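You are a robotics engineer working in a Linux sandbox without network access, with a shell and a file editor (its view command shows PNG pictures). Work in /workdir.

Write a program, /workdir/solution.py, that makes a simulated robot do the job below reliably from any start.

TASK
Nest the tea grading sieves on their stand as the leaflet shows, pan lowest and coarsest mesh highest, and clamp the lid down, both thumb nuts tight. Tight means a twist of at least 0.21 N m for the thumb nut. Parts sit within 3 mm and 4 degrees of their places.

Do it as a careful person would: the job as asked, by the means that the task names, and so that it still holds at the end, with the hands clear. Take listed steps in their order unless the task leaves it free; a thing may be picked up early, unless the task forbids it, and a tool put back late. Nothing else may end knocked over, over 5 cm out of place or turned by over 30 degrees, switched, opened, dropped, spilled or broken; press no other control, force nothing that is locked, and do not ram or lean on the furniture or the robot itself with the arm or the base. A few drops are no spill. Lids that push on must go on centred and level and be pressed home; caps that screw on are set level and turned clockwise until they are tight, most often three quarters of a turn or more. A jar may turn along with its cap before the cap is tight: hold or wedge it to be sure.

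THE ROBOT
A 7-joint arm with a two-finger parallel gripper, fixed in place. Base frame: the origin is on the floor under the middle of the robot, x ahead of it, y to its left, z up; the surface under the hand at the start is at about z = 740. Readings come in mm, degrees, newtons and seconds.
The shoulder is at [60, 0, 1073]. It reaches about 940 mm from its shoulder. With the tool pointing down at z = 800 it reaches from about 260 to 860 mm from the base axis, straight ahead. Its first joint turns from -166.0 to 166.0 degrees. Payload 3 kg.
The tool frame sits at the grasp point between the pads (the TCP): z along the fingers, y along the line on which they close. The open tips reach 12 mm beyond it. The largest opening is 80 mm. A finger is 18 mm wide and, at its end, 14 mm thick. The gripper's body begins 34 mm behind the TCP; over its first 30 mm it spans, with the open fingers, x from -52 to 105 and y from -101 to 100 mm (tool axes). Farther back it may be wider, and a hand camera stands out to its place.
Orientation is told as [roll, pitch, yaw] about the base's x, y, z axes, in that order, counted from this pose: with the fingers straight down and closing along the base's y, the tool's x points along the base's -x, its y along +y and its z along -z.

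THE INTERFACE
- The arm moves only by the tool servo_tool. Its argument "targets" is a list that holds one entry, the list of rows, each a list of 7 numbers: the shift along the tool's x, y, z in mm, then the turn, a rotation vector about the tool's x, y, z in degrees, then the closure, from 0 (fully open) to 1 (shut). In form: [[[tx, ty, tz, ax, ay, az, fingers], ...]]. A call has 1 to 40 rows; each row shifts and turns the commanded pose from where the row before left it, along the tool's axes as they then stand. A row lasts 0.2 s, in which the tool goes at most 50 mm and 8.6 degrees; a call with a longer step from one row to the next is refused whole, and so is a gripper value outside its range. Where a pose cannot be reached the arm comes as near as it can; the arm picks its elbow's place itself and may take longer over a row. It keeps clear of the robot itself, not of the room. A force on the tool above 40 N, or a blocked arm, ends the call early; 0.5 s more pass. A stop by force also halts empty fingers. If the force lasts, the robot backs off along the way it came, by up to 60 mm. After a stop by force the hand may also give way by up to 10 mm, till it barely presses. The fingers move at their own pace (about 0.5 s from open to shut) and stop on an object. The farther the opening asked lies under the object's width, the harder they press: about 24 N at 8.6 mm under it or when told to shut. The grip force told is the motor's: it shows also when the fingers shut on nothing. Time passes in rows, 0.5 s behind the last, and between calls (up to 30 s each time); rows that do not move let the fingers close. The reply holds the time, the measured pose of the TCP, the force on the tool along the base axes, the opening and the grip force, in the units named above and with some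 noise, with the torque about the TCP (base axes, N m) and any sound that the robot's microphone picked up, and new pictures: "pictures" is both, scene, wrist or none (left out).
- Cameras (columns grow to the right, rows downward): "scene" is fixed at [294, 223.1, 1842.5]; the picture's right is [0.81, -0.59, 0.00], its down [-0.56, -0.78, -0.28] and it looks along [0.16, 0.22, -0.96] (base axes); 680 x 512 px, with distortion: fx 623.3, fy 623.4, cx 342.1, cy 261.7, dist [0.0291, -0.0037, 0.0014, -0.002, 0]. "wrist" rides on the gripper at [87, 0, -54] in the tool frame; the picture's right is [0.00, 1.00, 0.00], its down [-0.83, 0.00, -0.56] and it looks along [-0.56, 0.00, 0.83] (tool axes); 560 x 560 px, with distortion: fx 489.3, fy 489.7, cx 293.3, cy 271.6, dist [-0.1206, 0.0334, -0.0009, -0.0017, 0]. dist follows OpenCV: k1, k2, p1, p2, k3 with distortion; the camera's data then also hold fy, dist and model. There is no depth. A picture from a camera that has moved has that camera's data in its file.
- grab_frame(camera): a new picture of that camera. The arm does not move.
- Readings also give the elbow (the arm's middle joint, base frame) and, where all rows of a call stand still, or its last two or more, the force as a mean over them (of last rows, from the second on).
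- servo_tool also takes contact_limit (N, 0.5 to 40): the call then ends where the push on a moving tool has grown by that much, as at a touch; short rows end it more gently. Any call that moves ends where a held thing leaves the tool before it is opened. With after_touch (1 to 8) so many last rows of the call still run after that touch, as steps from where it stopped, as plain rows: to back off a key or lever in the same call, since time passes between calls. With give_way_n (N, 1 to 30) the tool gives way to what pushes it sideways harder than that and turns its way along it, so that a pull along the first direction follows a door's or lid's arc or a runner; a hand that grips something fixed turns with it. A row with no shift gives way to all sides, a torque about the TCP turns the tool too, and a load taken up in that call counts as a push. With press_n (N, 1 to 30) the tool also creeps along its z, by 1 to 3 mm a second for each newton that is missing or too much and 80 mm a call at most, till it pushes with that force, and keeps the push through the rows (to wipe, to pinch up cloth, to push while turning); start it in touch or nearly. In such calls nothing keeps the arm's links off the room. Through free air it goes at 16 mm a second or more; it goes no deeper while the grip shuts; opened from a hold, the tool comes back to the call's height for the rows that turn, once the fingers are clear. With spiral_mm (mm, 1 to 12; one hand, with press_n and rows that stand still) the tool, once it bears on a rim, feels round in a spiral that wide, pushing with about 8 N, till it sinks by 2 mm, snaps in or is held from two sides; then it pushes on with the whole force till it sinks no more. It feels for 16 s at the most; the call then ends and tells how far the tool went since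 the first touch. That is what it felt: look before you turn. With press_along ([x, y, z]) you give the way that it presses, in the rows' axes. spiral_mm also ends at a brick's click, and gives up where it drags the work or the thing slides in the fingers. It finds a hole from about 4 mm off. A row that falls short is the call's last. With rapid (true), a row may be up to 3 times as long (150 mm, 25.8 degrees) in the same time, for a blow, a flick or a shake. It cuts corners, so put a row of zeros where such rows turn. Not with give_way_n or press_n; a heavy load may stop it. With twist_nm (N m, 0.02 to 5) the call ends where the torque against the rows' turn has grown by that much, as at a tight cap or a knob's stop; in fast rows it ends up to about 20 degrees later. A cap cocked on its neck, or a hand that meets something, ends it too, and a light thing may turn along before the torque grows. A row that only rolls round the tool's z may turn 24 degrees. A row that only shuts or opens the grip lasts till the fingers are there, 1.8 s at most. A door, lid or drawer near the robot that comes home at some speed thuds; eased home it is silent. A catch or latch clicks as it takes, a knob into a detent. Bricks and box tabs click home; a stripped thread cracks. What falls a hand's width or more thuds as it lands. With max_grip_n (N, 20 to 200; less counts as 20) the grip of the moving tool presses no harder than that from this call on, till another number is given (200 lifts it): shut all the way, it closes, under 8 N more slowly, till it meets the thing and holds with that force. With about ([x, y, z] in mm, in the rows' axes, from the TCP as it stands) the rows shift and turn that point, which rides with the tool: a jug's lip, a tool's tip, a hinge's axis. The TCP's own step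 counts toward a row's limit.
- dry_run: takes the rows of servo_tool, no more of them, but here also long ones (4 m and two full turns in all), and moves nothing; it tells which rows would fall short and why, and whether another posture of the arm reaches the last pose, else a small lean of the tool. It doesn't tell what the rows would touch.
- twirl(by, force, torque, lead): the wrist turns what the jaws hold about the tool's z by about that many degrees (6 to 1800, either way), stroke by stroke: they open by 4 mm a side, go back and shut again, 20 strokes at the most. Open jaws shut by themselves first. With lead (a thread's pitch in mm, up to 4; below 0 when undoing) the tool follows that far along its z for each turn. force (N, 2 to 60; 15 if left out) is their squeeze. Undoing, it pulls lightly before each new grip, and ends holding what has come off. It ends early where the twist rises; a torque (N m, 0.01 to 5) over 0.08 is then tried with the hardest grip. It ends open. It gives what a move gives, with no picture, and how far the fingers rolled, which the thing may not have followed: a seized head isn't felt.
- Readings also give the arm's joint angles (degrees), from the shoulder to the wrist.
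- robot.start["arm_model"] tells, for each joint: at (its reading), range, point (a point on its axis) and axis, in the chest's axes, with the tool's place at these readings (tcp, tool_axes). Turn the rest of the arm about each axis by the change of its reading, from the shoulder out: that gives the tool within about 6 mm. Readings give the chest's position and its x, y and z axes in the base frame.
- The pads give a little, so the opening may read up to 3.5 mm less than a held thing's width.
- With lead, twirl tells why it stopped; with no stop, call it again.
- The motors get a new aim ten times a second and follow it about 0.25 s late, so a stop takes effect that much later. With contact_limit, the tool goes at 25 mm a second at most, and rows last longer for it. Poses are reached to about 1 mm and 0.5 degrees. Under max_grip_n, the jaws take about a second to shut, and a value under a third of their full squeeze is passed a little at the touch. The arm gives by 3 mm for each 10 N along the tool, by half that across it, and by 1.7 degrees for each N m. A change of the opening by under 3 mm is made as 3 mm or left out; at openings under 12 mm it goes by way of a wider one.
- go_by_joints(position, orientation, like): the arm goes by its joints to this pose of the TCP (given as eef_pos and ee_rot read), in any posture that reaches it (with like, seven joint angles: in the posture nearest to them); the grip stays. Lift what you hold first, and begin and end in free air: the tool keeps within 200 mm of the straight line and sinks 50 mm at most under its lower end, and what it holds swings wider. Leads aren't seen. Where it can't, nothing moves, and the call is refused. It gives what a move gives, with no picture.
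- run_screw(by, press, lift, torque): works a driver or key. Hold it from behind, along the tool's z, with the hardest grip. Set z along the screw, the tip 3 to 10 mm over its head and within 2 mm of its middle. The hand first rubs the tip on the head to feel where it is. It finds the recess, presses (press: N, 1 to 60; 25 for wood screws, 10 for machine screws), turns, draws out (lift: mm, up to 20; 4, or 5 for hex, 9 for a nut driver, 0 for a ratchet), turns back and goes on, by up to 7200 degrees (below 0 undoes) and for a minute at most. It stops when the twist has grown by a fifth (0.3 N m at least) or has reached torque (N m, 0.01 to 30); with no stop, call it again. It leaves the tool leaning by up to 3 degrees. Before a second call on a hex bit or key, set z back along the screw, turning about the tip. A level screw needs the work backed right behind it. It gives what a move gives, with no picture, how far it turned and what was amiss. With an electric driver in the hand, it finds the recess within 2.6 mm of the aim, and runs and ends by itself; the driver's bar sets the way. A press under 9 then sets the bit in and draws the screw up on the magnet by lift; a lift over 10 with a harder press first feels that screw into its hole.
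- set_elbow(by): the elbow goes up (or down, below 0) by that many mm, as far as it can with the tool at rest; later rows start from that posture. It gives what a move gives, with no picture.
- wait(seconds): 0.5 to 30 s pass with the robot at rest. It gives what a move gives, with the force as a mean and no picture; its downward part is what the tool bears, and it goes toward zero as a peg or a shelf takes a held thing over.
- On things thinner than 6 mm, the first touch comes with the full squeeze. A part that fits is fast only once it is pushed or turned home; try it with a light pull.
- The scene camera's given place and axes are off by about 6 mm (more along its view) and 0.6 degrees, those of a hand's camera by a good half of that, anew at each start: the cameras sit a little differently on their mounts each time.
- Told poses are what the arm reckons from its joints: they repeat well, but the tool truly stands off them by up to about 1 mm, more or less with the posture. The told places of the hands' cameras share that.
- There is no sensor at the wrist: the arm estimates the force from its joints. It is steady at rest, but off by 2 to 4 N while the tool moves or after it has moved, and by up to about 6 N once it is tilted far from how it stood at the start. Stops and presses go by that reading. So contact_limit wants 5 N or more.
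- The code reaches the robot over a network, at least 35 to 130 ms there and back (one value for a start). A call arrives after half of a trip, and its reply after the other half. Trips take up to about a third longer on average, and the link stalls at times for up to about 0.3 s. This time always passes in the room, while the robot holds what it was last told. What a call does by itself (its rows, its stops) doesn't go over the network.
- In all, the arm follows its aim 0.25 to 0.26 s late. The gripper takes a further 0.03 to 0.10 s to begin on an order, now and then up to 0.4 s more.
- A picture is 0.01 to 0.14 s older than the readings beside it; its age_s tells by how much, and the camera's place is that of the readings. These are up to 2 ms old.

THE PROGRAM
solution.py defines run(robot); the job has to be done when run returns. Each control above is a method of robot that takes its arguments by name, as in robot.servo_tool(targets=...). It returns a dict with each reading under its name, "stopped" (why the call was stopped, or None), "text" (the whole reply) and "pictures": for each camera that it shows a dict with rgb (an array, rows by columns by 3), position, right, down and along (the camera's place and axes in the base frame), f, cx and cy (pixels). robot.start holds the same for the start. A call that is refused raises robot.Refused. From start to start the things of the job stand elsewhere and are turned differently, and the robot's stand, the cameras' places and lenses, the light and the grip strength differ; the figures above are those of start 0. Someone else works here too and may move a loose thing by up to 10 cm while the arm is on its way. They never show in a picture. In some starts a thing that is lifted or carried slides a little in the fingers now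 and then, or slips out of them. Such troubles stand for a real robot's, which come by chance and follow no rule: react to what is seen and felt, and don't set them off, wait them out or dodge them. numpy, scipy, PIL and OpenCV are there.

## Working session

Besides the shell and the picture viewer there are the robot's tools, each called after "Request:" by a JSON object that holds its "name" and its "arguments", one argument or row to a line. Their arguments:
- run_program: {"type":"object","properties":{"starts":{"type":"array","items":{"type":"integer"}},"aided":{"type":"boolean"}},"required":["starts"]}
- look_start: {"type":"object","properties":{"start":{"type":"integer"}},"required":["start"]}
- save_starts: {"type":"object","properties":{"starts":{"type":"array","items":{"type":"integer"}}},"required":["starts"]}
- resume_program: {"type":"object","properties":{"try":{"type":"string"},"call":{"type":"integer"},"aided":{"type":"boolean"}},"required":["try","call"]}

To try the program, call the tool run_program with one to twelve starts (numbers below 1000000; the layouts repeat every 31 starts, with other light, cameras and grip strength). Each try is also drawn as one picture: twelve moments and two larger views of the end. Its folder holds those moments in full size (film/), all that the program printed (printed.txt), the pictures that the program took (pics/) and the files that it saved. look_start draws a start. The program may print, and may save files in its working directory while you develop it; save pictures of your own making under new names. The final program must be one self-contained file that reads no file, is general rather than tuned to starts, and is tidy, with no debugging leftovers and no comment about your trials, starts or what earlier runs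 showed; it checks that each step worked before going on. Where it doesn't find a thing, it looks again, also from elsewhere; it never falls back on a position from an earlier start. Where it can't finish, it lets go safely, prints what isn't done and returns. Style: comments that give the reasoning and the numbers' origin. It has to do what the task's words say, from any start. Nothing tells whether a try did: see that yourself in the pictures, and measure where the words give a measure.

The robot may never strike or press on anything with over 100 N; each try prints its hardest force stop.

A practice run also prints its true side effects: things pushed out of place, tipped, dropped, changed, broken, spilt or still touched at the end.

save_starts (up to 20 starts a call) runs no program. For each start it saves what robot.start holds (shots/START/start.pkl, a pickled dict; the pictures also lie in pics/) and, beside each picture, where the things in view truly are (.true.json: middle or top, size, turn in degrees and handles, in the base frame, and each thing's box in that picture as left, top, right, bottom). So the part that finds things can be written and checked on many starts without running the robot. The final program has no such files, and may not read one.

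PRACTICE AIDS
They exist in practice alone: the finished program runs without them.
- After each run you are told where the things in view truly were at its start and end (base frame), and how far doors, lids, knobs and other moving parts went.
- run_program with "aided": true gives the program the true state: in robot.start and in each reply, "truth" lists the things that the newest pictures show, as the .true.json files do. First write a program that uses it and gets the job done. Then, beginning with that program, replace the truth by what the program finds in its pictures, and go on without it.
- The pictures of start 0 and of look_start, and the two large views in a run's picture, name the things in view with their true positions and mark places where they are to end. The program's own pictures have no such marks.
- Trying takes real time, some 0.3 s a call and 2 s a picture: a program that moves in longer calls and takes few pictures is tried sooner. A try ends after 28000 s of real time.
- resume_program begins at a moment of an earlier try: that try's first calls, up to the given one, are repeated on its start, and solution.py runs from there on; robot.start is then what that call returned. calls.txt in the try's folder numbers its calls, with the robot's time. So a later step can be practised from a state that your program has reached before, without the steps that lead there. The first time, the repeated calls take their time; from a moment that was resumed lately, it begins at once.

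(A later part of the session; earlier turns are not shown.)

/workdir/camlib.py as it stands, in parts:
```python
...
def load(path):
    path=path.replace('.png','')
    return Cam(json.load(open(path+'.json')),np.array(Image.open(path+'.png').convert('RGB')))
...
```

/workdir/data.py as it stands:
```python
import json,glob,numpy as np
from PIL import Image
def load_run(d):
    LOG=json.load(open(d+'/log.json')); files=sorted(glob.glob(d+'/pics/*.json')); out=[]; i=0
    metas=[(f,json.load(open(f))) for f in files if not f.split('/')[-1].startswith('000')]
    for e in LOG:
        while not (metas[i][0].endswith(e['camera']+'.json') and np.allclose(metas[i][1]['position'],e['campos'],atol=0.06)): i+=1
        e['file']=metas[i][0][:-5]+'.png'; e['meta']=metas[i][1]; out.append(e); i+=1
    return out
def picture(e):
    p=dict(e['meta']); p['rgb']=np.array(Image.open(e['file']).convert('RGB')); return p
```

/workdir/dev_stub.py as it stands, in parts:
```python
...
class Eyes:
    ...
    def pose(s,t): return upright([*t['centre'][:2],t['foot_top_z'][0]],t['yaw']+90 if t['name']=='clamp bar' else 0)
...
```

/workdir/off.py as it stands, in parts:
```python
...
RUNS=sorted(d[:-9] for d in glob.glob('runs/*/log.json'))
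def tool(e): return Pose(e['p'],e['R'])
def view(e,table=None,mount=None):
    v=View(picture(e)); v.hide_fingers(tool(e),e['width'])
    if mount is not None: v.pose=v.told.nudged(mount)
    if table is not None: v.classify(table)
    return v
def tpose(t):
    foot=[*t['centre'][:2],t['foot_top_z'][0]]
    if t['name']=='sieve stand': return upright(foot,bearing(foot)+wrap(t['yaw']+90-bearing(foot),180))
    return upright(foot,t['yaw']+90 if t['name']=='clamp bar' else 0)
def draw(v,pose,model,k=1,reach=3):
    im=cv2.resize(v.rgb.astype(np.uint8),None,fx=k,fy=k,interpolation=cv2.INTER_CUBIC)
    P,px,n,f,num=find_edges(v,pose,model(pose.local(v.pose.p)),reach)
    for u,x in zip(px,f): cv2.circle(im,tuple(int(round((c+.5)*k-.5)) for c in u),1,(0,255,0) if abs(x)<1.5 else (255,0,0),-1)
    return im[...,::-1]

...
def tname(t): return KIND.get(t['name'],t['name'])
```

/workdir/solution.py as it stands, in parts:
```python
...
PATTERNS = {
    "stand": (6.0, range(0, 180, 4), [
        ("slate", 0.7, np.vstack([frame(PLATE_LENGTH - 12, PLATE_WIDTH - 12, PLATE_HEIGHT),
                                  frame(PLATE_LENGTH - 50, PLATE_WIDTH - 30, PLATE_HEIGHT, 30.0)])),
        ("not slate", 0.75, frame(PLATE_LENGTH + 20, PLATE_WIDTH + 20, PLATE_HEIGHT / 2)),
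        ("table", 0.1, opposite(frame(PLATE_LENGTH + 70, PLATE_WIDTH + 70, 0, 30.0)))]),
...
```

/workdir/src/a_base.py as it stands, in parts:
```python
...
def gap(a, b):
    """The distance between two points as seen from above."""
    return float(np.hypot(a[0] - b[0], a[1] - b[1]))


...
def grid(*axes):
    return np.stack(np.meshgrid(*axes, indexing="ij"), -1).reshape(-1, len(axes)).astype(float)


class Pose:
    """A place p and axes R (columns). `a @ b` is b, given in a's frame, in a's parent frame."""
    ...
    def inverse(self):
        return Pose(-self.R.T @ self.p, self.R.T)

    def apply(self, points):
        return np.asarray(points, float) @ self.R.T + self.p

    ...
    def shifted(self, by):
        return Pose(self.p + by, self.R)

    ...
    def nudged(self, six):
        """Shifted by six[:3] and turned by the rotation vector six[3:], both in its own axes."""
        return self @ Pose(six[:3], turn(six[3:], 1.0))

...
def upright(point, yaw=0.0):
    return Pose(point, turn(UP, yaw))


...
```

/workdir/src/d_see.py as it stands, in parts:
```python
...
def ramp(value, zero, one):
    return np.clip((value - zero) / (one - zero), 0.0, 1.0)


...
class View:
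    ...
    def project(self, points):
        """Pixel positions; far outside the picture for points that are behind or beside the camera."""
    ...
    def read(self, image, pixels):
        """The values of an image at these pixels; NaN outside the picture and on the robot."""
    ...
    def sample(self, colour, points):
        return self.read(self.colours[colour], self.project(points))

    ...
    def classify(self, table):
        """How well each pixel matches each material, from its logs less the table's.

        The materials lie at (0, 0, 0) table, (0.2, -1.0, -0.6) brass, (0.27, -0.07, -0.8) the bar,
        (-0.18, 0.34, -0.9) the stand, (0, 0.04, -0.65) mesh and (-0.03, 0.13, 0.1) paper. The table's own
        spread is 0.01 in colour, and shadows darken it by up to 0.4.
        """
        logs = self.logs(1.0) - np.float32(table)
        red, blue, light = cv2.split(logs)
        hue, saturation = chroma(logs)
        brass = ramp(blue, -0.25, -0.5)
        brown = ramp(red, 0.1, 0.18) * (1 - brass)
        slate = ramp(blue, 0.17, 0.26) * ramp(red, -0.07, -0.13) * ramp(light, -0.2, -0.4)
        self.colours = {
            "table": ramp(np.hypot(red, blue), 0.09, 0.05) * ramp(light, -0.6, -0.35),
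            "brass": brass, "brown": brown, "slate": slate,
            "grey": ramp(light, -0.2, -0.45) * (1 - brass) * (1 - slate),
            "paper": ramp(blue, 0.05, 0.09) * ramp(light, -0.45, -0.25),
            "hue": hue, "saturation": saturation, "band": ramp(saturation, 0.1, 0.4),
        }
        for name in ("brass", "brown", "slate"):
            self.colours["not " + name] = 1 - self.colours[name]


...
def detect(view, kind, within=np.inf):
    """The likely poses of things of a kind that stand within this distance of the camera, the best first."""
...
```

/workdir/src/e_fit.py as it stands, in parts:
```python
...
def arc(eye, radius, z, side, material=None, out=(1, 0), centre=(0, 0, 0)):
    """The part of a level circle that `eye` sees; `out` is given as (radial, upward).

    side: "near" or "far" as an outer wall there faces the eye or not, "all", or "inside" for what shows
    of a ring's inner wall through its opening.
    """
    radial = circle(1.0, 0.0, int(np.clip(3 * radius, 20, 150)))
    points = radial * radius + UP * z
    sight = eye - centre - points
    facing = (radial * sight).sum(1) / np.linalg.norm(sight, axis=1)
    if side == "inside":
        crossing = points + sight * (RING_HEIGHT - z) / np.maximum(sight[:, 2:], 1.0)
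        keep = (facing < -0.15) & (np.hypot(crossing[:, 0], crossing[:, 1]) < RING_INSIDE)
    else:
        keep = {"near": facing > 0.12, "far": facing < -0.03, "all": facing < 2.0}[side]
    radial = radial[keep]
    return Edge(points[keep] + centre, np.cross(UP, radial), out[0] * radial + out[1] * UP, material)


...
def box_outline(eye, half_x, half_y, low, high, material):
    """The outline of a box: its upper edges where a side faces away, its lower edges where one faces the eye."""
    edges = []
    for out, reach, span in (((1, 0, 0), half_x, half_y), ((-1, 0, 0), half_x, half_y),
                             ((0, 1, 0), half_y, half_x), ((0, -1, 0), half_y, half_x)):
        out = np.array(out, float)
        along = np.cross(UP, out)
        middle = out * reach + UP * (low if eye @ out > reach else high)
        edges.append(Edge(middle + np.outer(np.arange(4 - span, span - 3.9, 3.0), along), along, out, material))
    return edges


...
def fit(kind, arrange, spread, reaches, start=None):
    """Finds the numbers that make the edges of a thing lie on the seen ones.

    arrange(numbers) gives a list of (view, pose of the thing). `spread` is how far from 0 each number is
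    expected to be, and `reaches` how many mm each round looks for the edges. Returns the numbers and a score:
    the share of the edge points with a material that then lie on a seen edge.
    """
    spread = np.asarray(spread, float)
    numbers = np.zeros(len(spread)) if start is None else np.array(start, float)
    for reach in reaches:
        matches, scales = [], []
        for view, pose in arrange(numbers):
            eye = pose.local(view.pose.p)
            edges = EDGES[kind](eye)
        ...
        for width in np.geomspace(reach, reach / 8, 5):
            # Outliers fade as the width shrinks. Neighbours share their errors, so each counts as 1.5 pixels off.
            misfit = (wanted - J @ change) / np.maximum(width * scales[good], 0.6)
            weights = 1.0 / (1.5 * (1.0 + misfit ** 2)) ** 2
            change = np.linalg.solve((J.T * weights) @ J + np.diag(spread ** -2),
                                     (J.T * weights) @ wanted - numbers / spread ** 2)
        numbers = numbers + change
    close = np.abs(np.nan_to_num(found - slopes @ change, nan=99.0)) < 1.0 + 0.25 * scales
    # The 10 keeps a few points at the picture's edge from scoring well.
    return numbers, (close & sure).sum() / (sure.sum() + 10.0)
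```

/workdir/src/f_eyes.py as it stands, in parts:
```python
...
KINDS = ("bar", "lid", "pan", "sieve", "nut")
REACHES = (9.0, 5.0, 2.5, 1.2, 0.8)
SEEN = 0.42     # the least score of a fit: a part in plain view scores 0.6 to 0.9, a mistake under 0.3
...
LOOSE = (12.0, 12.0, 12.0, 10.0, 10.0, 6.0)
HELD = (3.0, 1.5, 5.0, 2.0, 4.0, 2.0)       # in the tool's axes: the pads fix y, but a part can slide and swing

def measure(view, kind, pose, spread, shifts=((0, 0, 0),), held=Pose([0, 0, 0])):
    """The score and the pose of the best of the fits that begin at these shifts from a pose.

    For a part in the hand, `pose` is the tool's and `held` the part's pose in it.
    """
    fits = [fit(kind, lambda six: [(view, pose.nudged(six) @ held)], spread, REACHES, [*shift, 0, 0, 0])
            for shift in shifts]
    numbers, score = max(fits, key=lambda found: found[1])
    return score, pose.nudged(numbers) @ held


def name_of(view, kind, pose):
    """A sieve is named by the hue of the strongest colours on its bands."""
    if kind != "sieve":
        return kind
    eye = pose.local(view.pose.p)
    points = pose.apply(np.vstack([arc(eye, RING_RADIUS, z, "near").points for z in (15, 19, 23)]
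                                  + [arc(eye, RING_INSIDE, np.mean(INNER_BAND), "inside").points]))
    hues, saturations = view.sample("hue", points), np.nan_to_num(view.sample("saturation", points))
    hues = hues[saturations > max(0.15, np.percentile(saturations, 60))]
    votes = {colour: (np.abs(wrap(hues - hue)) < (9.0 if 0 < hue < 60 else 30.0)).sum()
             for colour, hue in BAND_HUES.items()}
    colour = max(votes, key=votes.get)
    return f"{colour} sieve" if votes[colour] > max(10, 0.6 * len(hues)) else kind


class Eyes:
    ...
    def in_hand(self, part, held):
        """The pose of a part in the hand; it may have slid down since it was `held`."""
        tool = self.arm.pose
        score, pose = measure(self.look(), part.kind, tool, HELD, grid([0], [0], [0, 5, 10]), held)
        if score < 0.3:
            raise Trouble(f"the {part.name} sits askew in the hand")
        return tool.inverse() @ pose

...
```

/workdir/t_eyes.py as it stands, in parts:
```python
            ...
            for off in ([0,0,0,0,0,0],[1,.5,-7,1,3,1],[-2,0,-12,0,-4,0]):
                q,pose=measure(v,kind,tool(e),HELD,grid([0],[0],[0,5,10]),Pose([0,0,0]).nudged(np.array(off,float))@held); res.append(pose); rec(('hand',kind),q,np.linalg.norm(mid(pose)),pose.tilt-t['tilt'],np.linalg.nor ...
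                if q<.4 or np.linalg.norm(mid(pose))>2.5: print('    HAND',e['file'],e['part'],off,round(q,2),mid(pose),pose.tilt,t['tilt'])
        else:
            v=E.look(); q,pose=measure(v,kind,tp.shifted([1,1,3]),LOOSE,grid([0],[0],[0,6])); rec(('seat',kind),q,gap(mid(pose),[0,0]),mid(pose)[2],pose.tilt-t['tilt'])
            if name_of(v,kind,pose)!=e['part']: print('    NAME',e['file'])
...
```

View /workdir/v/s.png

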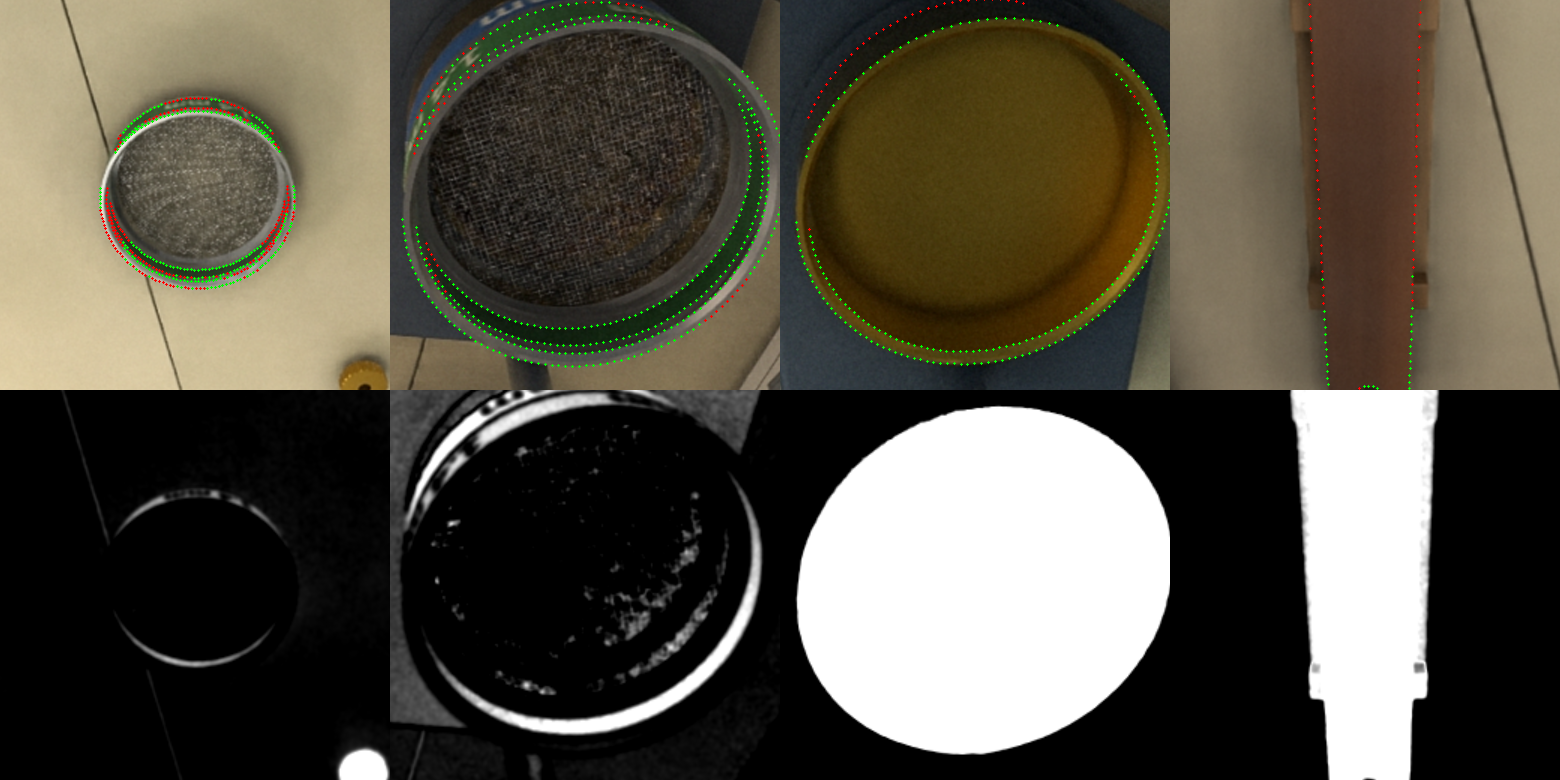

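```bash
cd /workdir && cat > dbg3.py <<'E'
from off import *
CAL=pickle.load(open('cal.pkl','rb'))
for d in RUNS:
    c=CAL[d]; out=[]
    for e in load_run(d):
        if e['camera']!='wrist' or not (e['part']=='bar' or e['tag'].endswith('g/stack')): continue
        v=view(e,c['table'],c['mount'])
        for t in e['truth']:
            if t['name']=='clamp bar' and e['part']=='bar': P=tpose(t).apply(grid([-10,0,10],np.arange(-70,70,5),[10])); k='bar'
            elif t['name']=='bar rest' and e['part']!='bar': P=upright([*t['centre'][:2],740],t['yaw']).apply(grid(np.arange(-35,35,5),[-10,0,10],[4])); k='rest'
            else: continue
            h=v.sample('hue',P)
            if (~np.isnan(h)).sum()>20: out.append((k,*np.nanpercentile(h,[10,90]),np.nanmedian(v.sample('saturation',P))))
    for k in ('bar','rest'):
        a=np.array([o[1:] for o in out if o[0]==k])
        if len(a): print(d,k,a.min(0),a.max(0))
E
python3 dbg3.py
```

```text
runs/012_start40 bar [16.79 20.55  0.25] [19.65 22.35  0.33]
runs/012_start40 rest [31.09 34.09  0.31] [31.6  34.4   0.32]
runs/013_start41 bar [ 4.97 15.02  0.1 ] [18.68 20.69  0.3 ]
runs/013_start41 rest [31.04 33.86  0.31] [31.65 34.16  0.31]
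runs/013_start42 bar [ 6.96 19.61  0.17] [18.74 22.88  0.33]
runs/013_start42 rest [29.36 32.56  0.3 ] [30.26 33.22  0.31]
runs/013_start43 bar [11.01 19.74  0.2 ] [19.25 22.76  0.35]
runs/013_start43 rest [29.93 32.48  0.31] [30.54 32.95  0.32]
runs/013_start44 bar [12.64 18.71  0.23] [18.95 21.6   0.34]
runs/013_start44 rest [29.06 31.43  0.3 ] [29.58 31.97  0.31]
runs/013_start45 bar [10.09 17.86  0.13] [18.53 23.13  0.36]
runs/013_start45 rest [29.4  31.79  0.3 ] [29.75 32.18  0.31]
runs/013_start46 bar [15.22 19.23  0.28] [19.14 22.08  0.38]
runs/013_start46 rest [30.1  32.34  0.31] [30.28 32.87  0.31]
```

```bash
cd /workdir && python3 - <<'E'
p='src/d_see.py'; s=open(p).read()
s=s.replace('brown = ramp(red, 0.1, 0.18) * (1 - brass)','brown = ramp(red, 0.07, 0.15) * ramp(hue, 30.0, 25.0)').replace('ramp(saturation, 0.1, 0.4)','ramp(saturation, 0.08, 0.27)')
open(p,'w').write(s)
p='src/e_fit.py'; s=open(p).read()
s=s.replace('np.outer(np.arange(4 - span, span - 3.9, 3.0), along)','np.outer(np.linspace(3 - span, span - 3, 20 + int(span / 5)), along)')
s=s.replace('''    return numbers, (close & sure).sum() / (sure.sum() + 10.0)''','''    weights = np.where(sure, 1.0, 0.4)
    return numbers, weights[close].sum() / (weights.sum() + 10.0)''').replace('''    the share of the edge points with a material that then lie on a seen edge.''','''    the share of the edge points that then lie on a seen edge.''').replace('''    # The 10 keeps a few''','''    # An edge without a material can match by chance, so it counts less. The 10 keeps a few''')
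open(p,'w').write(s)
p='src/f_eyes.py'; s=open(p).read()
a=s.index('    fits = [fit(kind'); b=s.index('def name_of')
s=s[:a]+'''    best = (-1.0, pose)
    # A pose that is nearly right is best fitted from close by, where no other edge can draw it away.
    for shift, reaches in [((0, 0, 0), REACHES[2:])] + [(shift, REACHES) for shift in shifts]:
        start = pose @ Pose(shift)
        numbers, score = fit(kind, lambda six: [(view, start.nudged(six) @ held)], spread, reaches)
        if score > best[0] + 0.01:
            best = (score, start.nudged(numbers) @ held)
    return best


'''+s[b:]
s=s.replace('HELD = (3.0, 1.5, 5.0, 2.0, 4.0, 2.0)','HELD = (4.0, 1.5, 6.0, 1.5, 4.0, 2.0)').replace('grid([0], [0], [0, 5, 10])','grid([0], [0], [0, 4, 8, 12])')
s=s.replace('REACHES = (9.0, 5.0, 2.5, 1.2, 0.8)','REACHES = (9.0, 5.0, 2.0, 1.0, 0.8, 0.6)')
open(p,'w').write(s)
E
sed -i 's/grid(\[0\],\[0\],\[0,5,10\])/grid([0],[0],[0,4,8,12])/; s/tp.shifted(\[1,1,3\])/tp.shifted([.5,.5,.5])/; s/np.linalg.norm(mid(pose))>2.5/np.linalg.norm(mid(pose))>3/' t_eyes.py; time python3 t_eyes.py | grep -v "stand err"
```

```text
    10 ['bar', 'orange sieve', 'blue sieve', 'green sieve', 'red sieve', 'lid', 'yellow sieve', 'pan', 'nut', 'nut'] 8.4s
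    HAND runs/012_start40/pics/061_wrist.png pan [-2, 0, -12, 0, -4, 0] 0.66 [-0.72 -0.53  4.87] 5.207291717768886 1
    HAND runs/012_start40/pics/064_wrist.png pan [-2, 0, -12, 0, -4, 0] 0.64 [-0.03 -1.01  4.31] 3.8744975578832097 1
    10 ['bar', 'orange sieve', 'nut', 'red sieve', 'green sieve', 'blue sieve', 'yellow sieve', 'nut', 'lid', 'pan'] 8.8s
    HAND runs/013_start41/pics/061_wrist.png pan [-2, 0, -12, 0, -4, 0] 0.62 [-0.56 -0.75  5.  ] 5.055367167043858 1
    HAND runs/013_start41/pics/064_wrist.png pan [1, 0.5, -7, 1, 3, 1] 0.7 [ 1.95 -1.46 -2.09] 1.675213121133882 1
    10 ['bar', 'orange sieve', 'red sieve', 'nut', 'blue sieve', 'yellow sieve', 'lid', 'pan', 'sieve', 'nut'] 8.1s
    HAND runs/013_start42/pics/076_wrist.png pan [-2, 0, -12, 0, -4, 0] 0.62 [-0.84 -0.25  5.28] 4.861802649399816 0
    11 ['bar', 'orange sieve', 'blue sieve', 'red sieve', 'nut', 'yellow sieve', 'pan', 'green sieve', 'nut', 'lid', 'sieve'] 8.5s
    HAND runs/013_start43/pics/035_wrist.png bar [-2, 0, -12, 0, -4, 0] 0.67 [ 2.95 -3.16 -0.38] 0.18818497959002825 0
    HAND runs/013_start43/pics/038_wrist.png bar [-2, 0, -12, 0, -4, 0] 0.67 [-1.28  3.06  0.04] 0.16090150934149475 0
    HAND runs/013_start43/pics/066_wrist.png pan [-2, 0, -12, 0, -4, 0] 0.72 [-1.51 -0.29  2.68] 0.8338512091535474 0
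    WRONG runs/013_start43/pics/080_wrist.png bar clamp bar 42 0.0001246187854964892
    HAND runs/013_start43/pics/097_wrist.png blue sieve [-2, 0, -12, 0, -4, 0] 0.84 [-2.52  1.15  1.28] 0.5406860232837574 1
    WRONG runs/013_start43/pics/211_wrist.png bar clamp bar 54 0.0006814862745694017
    10 ['bar', 'orange sieve', 'lid', 'red sieve', 'nut', 'blue sieve', 'green sieve', 'pan', 'sieve', 'nut'] 7.8s
    HAND runs/013_start44/pics/061_wrist.png pan [-2, 0, -12, 0, -4, 0] 0.68 [-0.12  1.23  2.75] 0.6571431593679272 0
    HAND runs/013_start44/pics/064_wrist.png pan [-2, 0, -12, 0, -4, 0] 0.69 [-0.58  1.83  2.35] 0.8079529585870543 0
    WRONG runs/013_start44/pics/127_wrist.png bar clamp bar 49 0.000666872096357786
    10 ['bar', 'green sieve', 'orange sieve', 'red sieve', 'nut', 'blue sieve', 'nut', 'lid', 'pan', 'sieve'] 7.7s
    HAND runs/013_start45/pics/036_wrist.png bar [-2, 0, -12, 0, -4, 0] 0.64 [-0.19  3.18  0.31] 0.14332430938491683 0
    HAND runs/013_start45/pics/038_wrist.png bar [-2, 0, -12, 0, -4, 0] 0.64 [-0.4   2.99  0.36] 0.1125499834622815 0
    MISS runs/013_start45/pics/047_wrist.png pan
    HAND runs/013_start45/pics/065_wrist.png pan [-2, 0, -12, 0, -4, 0] 0.65 [-1.58 -1.75  2.13] 5.172631139792809 1
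    HAND runs/013_start45/pics/068_wrist.png pan [-2, 0, -12, 0, -4, 0] 0.63 [-0.03 -2.09  3.13] 4.245454431519153 2
    HAND runs/013_start45/pics/110_wrist.png blue sieve [-2, 0, -12, 0, -4, 0] 0.83 [-0.99  0.31  4.46] 1.9744261711676971 1
    HAND runs/013_start45/pics/167_wrist.png yellow sieve [-2, 0, -12, 0, -4, 0] 0.83 [-0.8   0.5   4.16] 1.5890728442396354 1
    HAND runs/013_start45/pics/271_wrist.png bar [-2, 0, -12, 0, -4, 0] 0.54 [ 0.78 -2.28  1.91] 1.292510433546645 0
    HAND runs/013_start45/pics/297_wrist.png nut [1, 0.5, -7, 1, 3, 1] 0.6 [-2.7  -3.28  1.97] 2.798353202516383 2
    8 ['bar', 'blue sieve', 'green sieve', 'red sieve', 'nut', 'yellow sieve', 'orange sieve', 'lid', 'pan', 'nut'] 7.5s
    WRONG runs/013_start46/pics/021_wrist.png orange sieve orange sieve 15 1.9263490002985286
    HAND runs/013_start46/pics/065_wrist.png pan [1, 0.5, -7, 1, 3, 1] 0.72 [-0.26 -0.34 -3.16] 2.588164214415315 1
    HAND runs/013_start46/pics/147_wrist.png green sieve [-2, 0, -12, 0, -4, 0] 0.81 [-1.35 -1.26  3.34] 1.2955179425109309 0
    HAND runs/013_start46/pics/198_wrist.png orange sieve [-2, 0, -12, 0, -4, 0] 0.82 [-1.05  1.77  2.2 ] 0.4726419525578443 0
('hand', 'bar') 84 [0.54 0.75 0.83] [0.21 1.47 4.34] [-0.45  0.26  1.74] [0.   0.22 5.62]
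('hand', 'lid') 42 [0.55 0.66 0.75] [0.5  0.91 1.97] [0.03 0.22 0.43] [0.   0.01 0.06]
('hand', 'nut') 93 [0.46 0.75 0.8 ] [0.79 1.54 4.68] [-0.77  0.82  1.46] [0.   0.22 4.1 ]
('hand', 'pan') 42 [0.61 0.71 0.77] [0.82 1.88 5.35] [-1.02  0.45  4.86] [0.   0.99 4.55]
('hand', 'sieve') 216 [0.78 0.85 0.89] [0.55 1.36 4.58] [-0.9  -0.19  1.3 ] [0.   0.08 4.36]
('pick', 'bar') 28 [0.84 0.9  0.93] [0.3  1.05 1.66] [0.79 0.92 1.  ]
('pick', 'lid') 14 [0.82 0.88 0.91] [0.68 1.29 2.2 ] [1. 1. 1.]
('pick', 'nut') 32 [0.75 0.83 0.86] [0.52 1.15 2.05] [1. 1. 1.]
('pick', 'pan') 16 [0.79 0.84 0.92] [0.57 1.23 1.59] [0.27 0.96 1.  ]
('pick', 'sieve') 82 [0.82 0.91 0.95] [ 0.48  1.25 10.47] [0.17 0.96 1.  ]
('seat', 'bar') 7 [0.8  0.82 0.83] [0.67 1.16 1.87] [-1.37 -0.65 -0.43] [0.11 0.22 0.35]
('seat', 'lid') 7 [0.84 0.88 0.91] [0.66 1.23 1.78] [0.33 0.51 0.67] [0.08 0.13 0.18]
('seat', 'nut') 14 [0.75 0.83 0.85] [0.26 1.   2.  ] [-1.23 -0.5   0.59] [0.48 0.7  1.72]
('seat', 'pan') 7 [0.74 0.76 0.78] [0.85 1.51 1.82] [0.33 0.53 0.69] [0.02 0.16 0.29]
('seat', 'sieve') 35 [0.82 0.88 0.96] [0.27 1.16 2.06] [0.2  0.42 0.76] [0.03 0.09 0.22]
real	1m49.347s
user	1m49.964s
sys	0m1.172s
```

```bash
cd /workdir && cat > dbg2.py <<'E'
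from off import *
CAL=pickle.load(open('cal.pkl','rb')); ims=[]
for d,f,name in (('runs/013_start45','047','pan'),('runs/013_start46','021','orange sieve'),('runs/013_start41','064','pan'),('runs/013_start45','297','nut')):
    c=CAL[d]; e=[e for e in load_run(d) if f+'_' in e['file'].split('/')[-1]][0]; v=view(e,c['table'],c['mount']); kind=name.split()[-1]
    p=tpose(min([t for t in e['truth'] if tname(t)==name],key=lambda t:gap(t['centre'],e['p']))); q,pose=measure(v,kind,p,STANDING); print(q,pose.p-p.p,name_of(v,kind,pose),[x.p-p.p for x in detect(v,kind,420)],p.p,[(col,np.nanmean(v.sample(col,p.apply(P)))) for col,_,P in PATTERNS[kind][2]])
    u=v.project(pose.apply([0,0,20])); h=130; x0,y0=int(np.clip(u[0]-h,0,560-2*h)),int(np.clip(u[1]-h,0,560-2*h)); k=1.5
    im=draw(v,pose,EDGES[kind],k); m=cv2.resize(v.colours[{'sieve':'band','pan':'brass','bar':'brown','nut':'brass'}[kind]],None,fx=k,fy=k)
    sl=np.s_[int(y0*k):int(y0*k)+390,int(x0*k):int(x0*k)+390]; ims.append(np.vstack([im[sl],np.dstack([m[sl]*255]*3).astype(np.uint8)]))
cv2.imwrite('v/s.png',np.hstack(ims))
E
python3 dbg2.py
```

```text
0.43302180685358255 [-0.74 -0.76 -0.01] pan [array([-2., -4.,  0.])] [ 736. -344.  740.] [('brass', np.float32(1.0)), ('brass', np.float32(1.0)), ('not brass', np.float32(1.0))]
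0.7469204927211646 [-0.81  0.04 -0.01] orange sieve [array([-199.,  175.,    0.]), array([ 89., 415.,   0.]), array([-0.33, 44.33,  0.  ])] [548. -88. 740.] [('grey', np.float32(0.9441106)), ('not brass', np.float32(1.0)), ('table', np.float32(0.5834738))]
0.6858407079646017 [ 0.6  -0.83  0.04] pan [] [560. 492. 769.] [('brass', np.float32(1.0)), ('brass', np.float32(1.0)), ('not brass', np.float32(1.0))]
0.5591836734693877 [ 0.23 -1.79 -0.02] nut [] [695.  27. 966.] [('brass', np.float32(1.0)), ('not brass', np.float32(0.5)), ('table', np.float32(0.16666667))]
```

View /workdir/v/s.png

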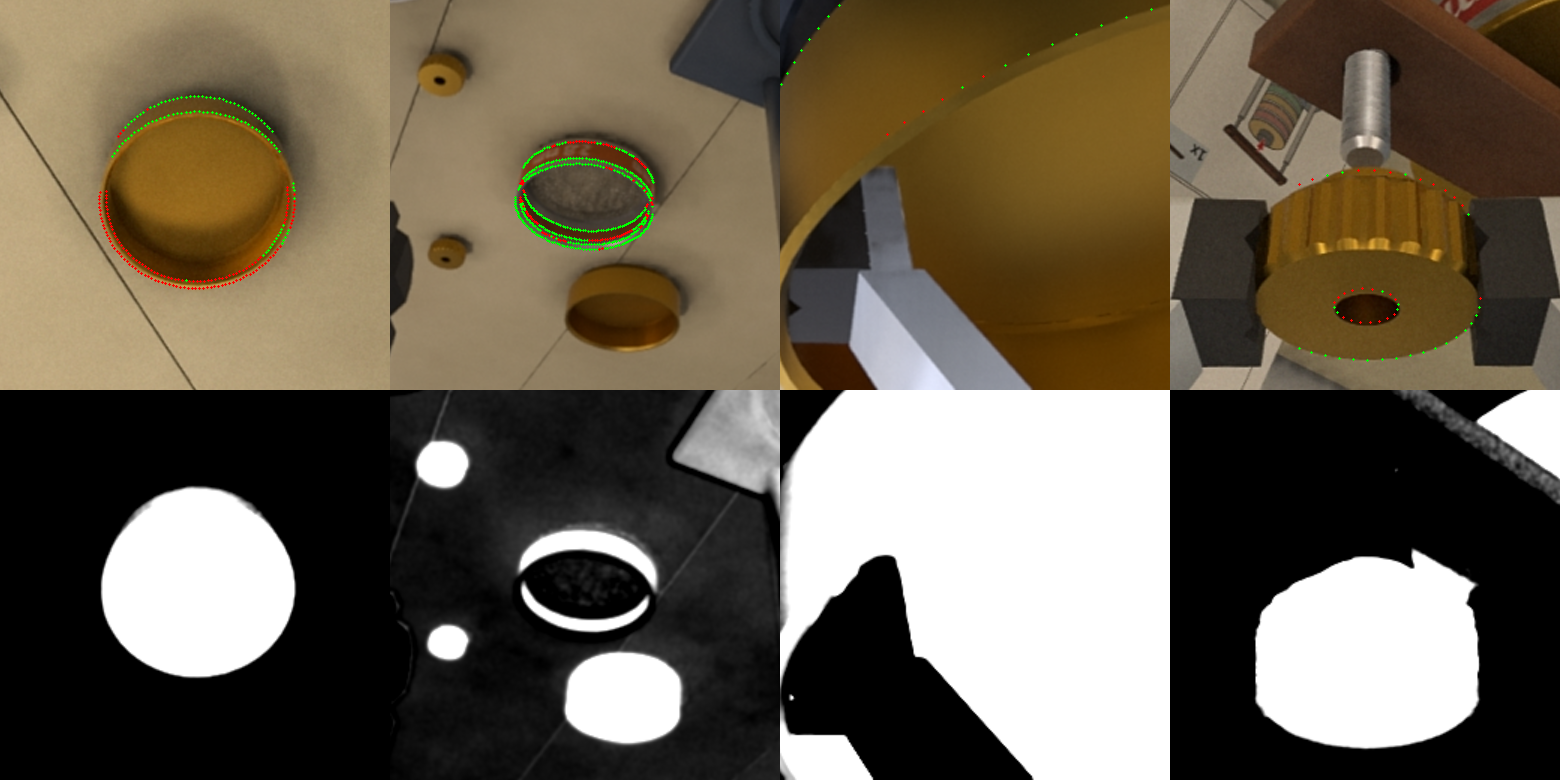

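```bash
cd /workdir && cat > t_w.py <<'E'
from off import *
CAL=pickle.load(open('cal.pkl','rb')); W=[(1,1),(.6,1.5),(.4,1.5),(.3,1.5)]; R={}
for d in RUNS:
    c=CAL[d]
    for e in load_run(d):
        if e['camera']!='wrist' or not e['tag'].endswith(('look_at','in_hand','stack','fit_nut','fit_bar')): continue
        T=[t for t in e['truth'] if tname(t)==e['part']]
        if not T: continue
        t=min(T,key=lambda t:gap(t['centre'],e['p'])); kind=e['part'].split()[-1]
        if t['tilt']>2: continue
        v=view(e,c['table'],c['mount']); s0=v.smooth; y=s0.mean(2,keepdims=True); tp=tpose(t); hand=e['tag'].endswith('in_hand'); key='hand' if hand else 'high' if e['tag'].endswith('at') else 'seat'
        for w in W:
            v.smooth=w[0]*y+w[1]*(s0-y)
            if hand: q,pose=measure(v,kind,tool(e),HELD,[(0,0,0)],tool(e).inverse()@tp)
            else: q,pose=measure(v,kind,tp.shifted([2,-2,0]) if key=='high' else tp,STANDING if key=='high' else LOOSE)
            R.setdefault((key,kind,w),[]).append((q,np.linalg.norm(pose.p-tp.p),pose.tilt))
for k in sorted(R):
    a=np.array(R[k]); print(k,len(a),np.percentile(a[:,0],[0,10,50]),np.percentile(a[:,1],[50,100]),np.percentile(a[:,2],[50,100]))
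E
sed -i 's/int(np.clip(3 \* radius, 20, 150))/int(np.clip(4 * radius, 30, 150))/' src/e_fit.py; time python3 t_w.py
```

```text
('hand', 'bar', (0.3, 1.5)) 27 [0.62 0.74 0.79] [1.2  3.25] [0.24 2.57]
('hand', 'bar', (0.4, 1.5)) 27 [0.62 0.74 0.79] [1.23 3.27] [0.23 2.55]
('hand', 'bar', (0.6, 1.5)) 27 [0.61 0.73 0.79] [1.26 3.33] [0.23 2.49]
('hand', 'bar', (1, 1)) 27 [0.63 0.7  0.77] [1.16 3.25] [0.24 2.53]
('hand', 'lid', (0.3, 1.5)) 14 [0.51 0.55 0.62] [1.25 2.33] [0.21 0.49]
('hand', 'lid', (0.4, 1.5)) 14 [0.53 0.56 0.63] [1.25 2.35] [0.24 0.51]
('hand', 'lid', (0.6, 1.5)) 14 [0.55 0.57 0.64] [1.28 2.35] [0.26 0.51]
('hand', 'lid', (1, 1)) 14 [0.52 0.58 0.64] [1.31 2.36] [0.27 0.5 ]
('hand', 'nut', (0.3, 1.5)) 31 [0.62 0.7  0.78] [1.46 2.47] [0.82 2.6 ]
('hand', 'nut', (0.4, 1.5)) 31 [0.62 0.7  0.78] [1.52 2.55] [0.81 2.62]
('hand', 'nut', (0.6, 1.5)) 31 [0.62 0.7  0.78] [1.56 2.64] [0.8  2.65]
('hand', 'nut', (1, 1)) 31 [0.62 0.7  0.8 ] [1.71 2.69] [0.8  2.67]
('hand', 'pan', (0.3, 1.5)) 12 [0.65 0.67 0.7 ] [1.79 3.27] [0.49 1.93]
('hand', 'pan', (0.4, 1.5)) 12 [0.67 0.67 0.71] [1.87 3.28] [0.44 2.23]
('hand', 'pan', (0.6, 1.5)) 12 [0.68 0.68 0.72] [1.85 3.28] [0.49 2.26]
('hand', 'pan', (1, 1)) 12 [0.64 0.69 0.71] [1.78 4.11] [0.52 3.18]
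('hand', 'sieve', (0.3, 1.5)) 68 [0.81 0.82 0.86] [1.58 3.75] [0.35 2.41]
('hand', 'sieve', (0.4, 1.5)) 68 [0.81 0.83 0.86] [1.58 3.75] [0.35 2.39]
('hand', 'sieve', (0.6, 1.5)) 68 [0.79 0.83 0.85] [1.59 3.72] [0.36 2.41]
('hand', 'sieve', (1, 1)) 68 [0.79 0.82 0.85] [1.59 3.7 ] [0.37 2.4 ]
('high', 'bar', (0.3, 1.5)) 14 [0.69 0.78 0.86] [0.98 1.77] [0.   0.01]
('high', 'bar', (0.4, 1.5)) 14 [0.69 0.78 0.87] [1.02 1.78] [0.01 0.01]
('high', 'bar', (0.6, 1.5)) 14 [0.72 0.78 0.87] [1.   1.76] [0.01 0.01]
('high', 'bar', (1, 1)) 14 [0.76 0.8  0.89] [1.01 1.76] [0.   0.01]
('high', 'lid', (0.3, 1.5)) 7 [0.77 0.81 0.85] [0.89 2.21] [0.   0.01]
('high', 'lid', (0.4, 1.5)) 7 [0.78 0.82 0.85] [0.89 2.19] [0.   0.01]
('high', 'lid', (0.6, 1.5)) 7 [0.78 0.83 0.86] [0.89 2.15] [0. 0.]
('high', 'lid', (1, 1)) 7 [0.75 0.78 0.84] [0.89 2.09] [0. 0.]
('high', 'nut', (0.3, 1.5)) 16 [0.59 0.6  0.71] [1.   2.03] [0. 0.]
('high', 'nut', (0.4, 1.5)) 16 [0.58 0.59 0.73] [1.01 2.04] [0. 0.]
('high', 'nut', (0.6, 1.5)) 16 [0.56 0.59 0.78] [1.06 2.05] [0. 0.]
('high', 'nut', (1, 1)) 16 [0.6  0.67 0.79] [1.11 2.1 ] [0. 0.]
('high', 'pan', (0.3, 1.5)) 8 [0.86 0.87 0.88] [1.17 1.72] [0.   0.01]
('high', 'pan', (0.4, 1.5)) 8 [0.82 0.85 0.87] [1.11 1.66] [0. 0.]
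('high', 'pan', (0.6, 1.5)) 8 [0.69 0.77 0.83] [1.08 1.63] [0. 0.]
('high', 'pan', (1, 1)) 8 [0.43 0.51 0.71] [1.02 1.68] [0. 0.]
('high', 'sieve', (0.3, 1.5)) 41 [0.53 0.59 0.79] [1.23 2.46] [0.   0.01]
('high', 'sieve', (0.4, 1.5)) 41 [0.5  0.57 0.78] [1.23 2.46] [0.   0.01]
('high', 'sieve', (0.6, 1.5)) 41 [0.47 0.57 0.74] [1.2  2.52] [0.   0.01]
('high', 'sieve', (1, 1)) 41 [0.48 0.56 0.67] [1.24 2.63] [0.   0.01]
('seat', 'bar', (0.3, 1.5)) 7 [0.8 0.8 0.8] [1.36 1.65] [0.28 0.31]
('seat', 'bar', (0.4, 1.5)) 7 [0.8  0.8  0.81] [1.38 1.77] [0.25 0.29]
('seat', 'bar', (0.6, 1.5)) 7 [0.81 0.81 0.81] [1.46 1.9 ] [0.25 0.32]
('seat', 'bar', (1, 1)) 7 [0.8  0.8  0.82] [1.63 2.07] [0.25 0.6 ]
('seat', 'lid', (0.3, 1.5)) 7 [0.87 0.9  0.93] [1.5  1.88] [0.12 0.25]
('seat', 'lid', (0.4, 1.5)) 7 [0.87 0.89 0.91] [1.5  1.87] [0.13 0.24]
('seat', 'lid', (0.6, 1.5)) 7 [0.84 0.85 0.88] [1.49 1.86] [0.13 0.24]
('seat', 'lid', (1, 1)) 7 [0.85 0.85 0.89] [1.48 1.85] [0.14 0.24]
('seat', 'nut', (0.3, 1.5)) 14 [0.79 0.81 0.87] [1.25 2.29] [0.95 1.57]
('seat', 'nut', (0.4, 1.5)) 14 [0.79 0.81 0.86] [1.13 2.3 ] [0.85 1.58]
('seat', 'nut', (0.6, 1.5)) 14 [0.79 0.82 0.85] [1.17 2.34] [0.88 1.49]
('seat', 'nut', (1, 1)) 14 [0.79 0.81 0.85] [1.16 2.36] [0.79 1.72]
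('seat', 'pan', (0.3, 1.5)) 7 [0.73 0.73 0.76] [1.53 1.69] [0.16 0.28]
('seat', 'pan', (0.4, 1.5)) 7 [0.72 0.73 0.76] [1.54 1.69] [0.15 0.28]
('seat', 'pan', (0.6, 1.5)) 7 [0.71 0.73 0.76] [1.55 1.69] [0.16 0.3 ]
('seat', 'pan', (1, 1)) 7 [0.74 0.74 0.76] [1.58 1.69] [0.15 0.34]
('seat', 'sieve', (0.3, 1.5)) 35 [0.82 0.85 0.9 ] [1.07 1.99] [0.09 0.2 ]
('seat', 'sieve', (0.4, 1.5)) 35 [0.82 0.85 0.9 ] [1.08 1.99] [0.09 0.2 ]
('seat', 'sieve', (0.6, 1.5)) 35 [0.83 0.85 0.91] [1.09 1.98] [0.08 0.22]
('seat', 'sieve', (1, 1)) 35 [0.82 0.84 0.88] [1.09 1.99] [0.07 0.18]
real	0m31.986s
user	0m31.938s
sys	0m0.224s
```

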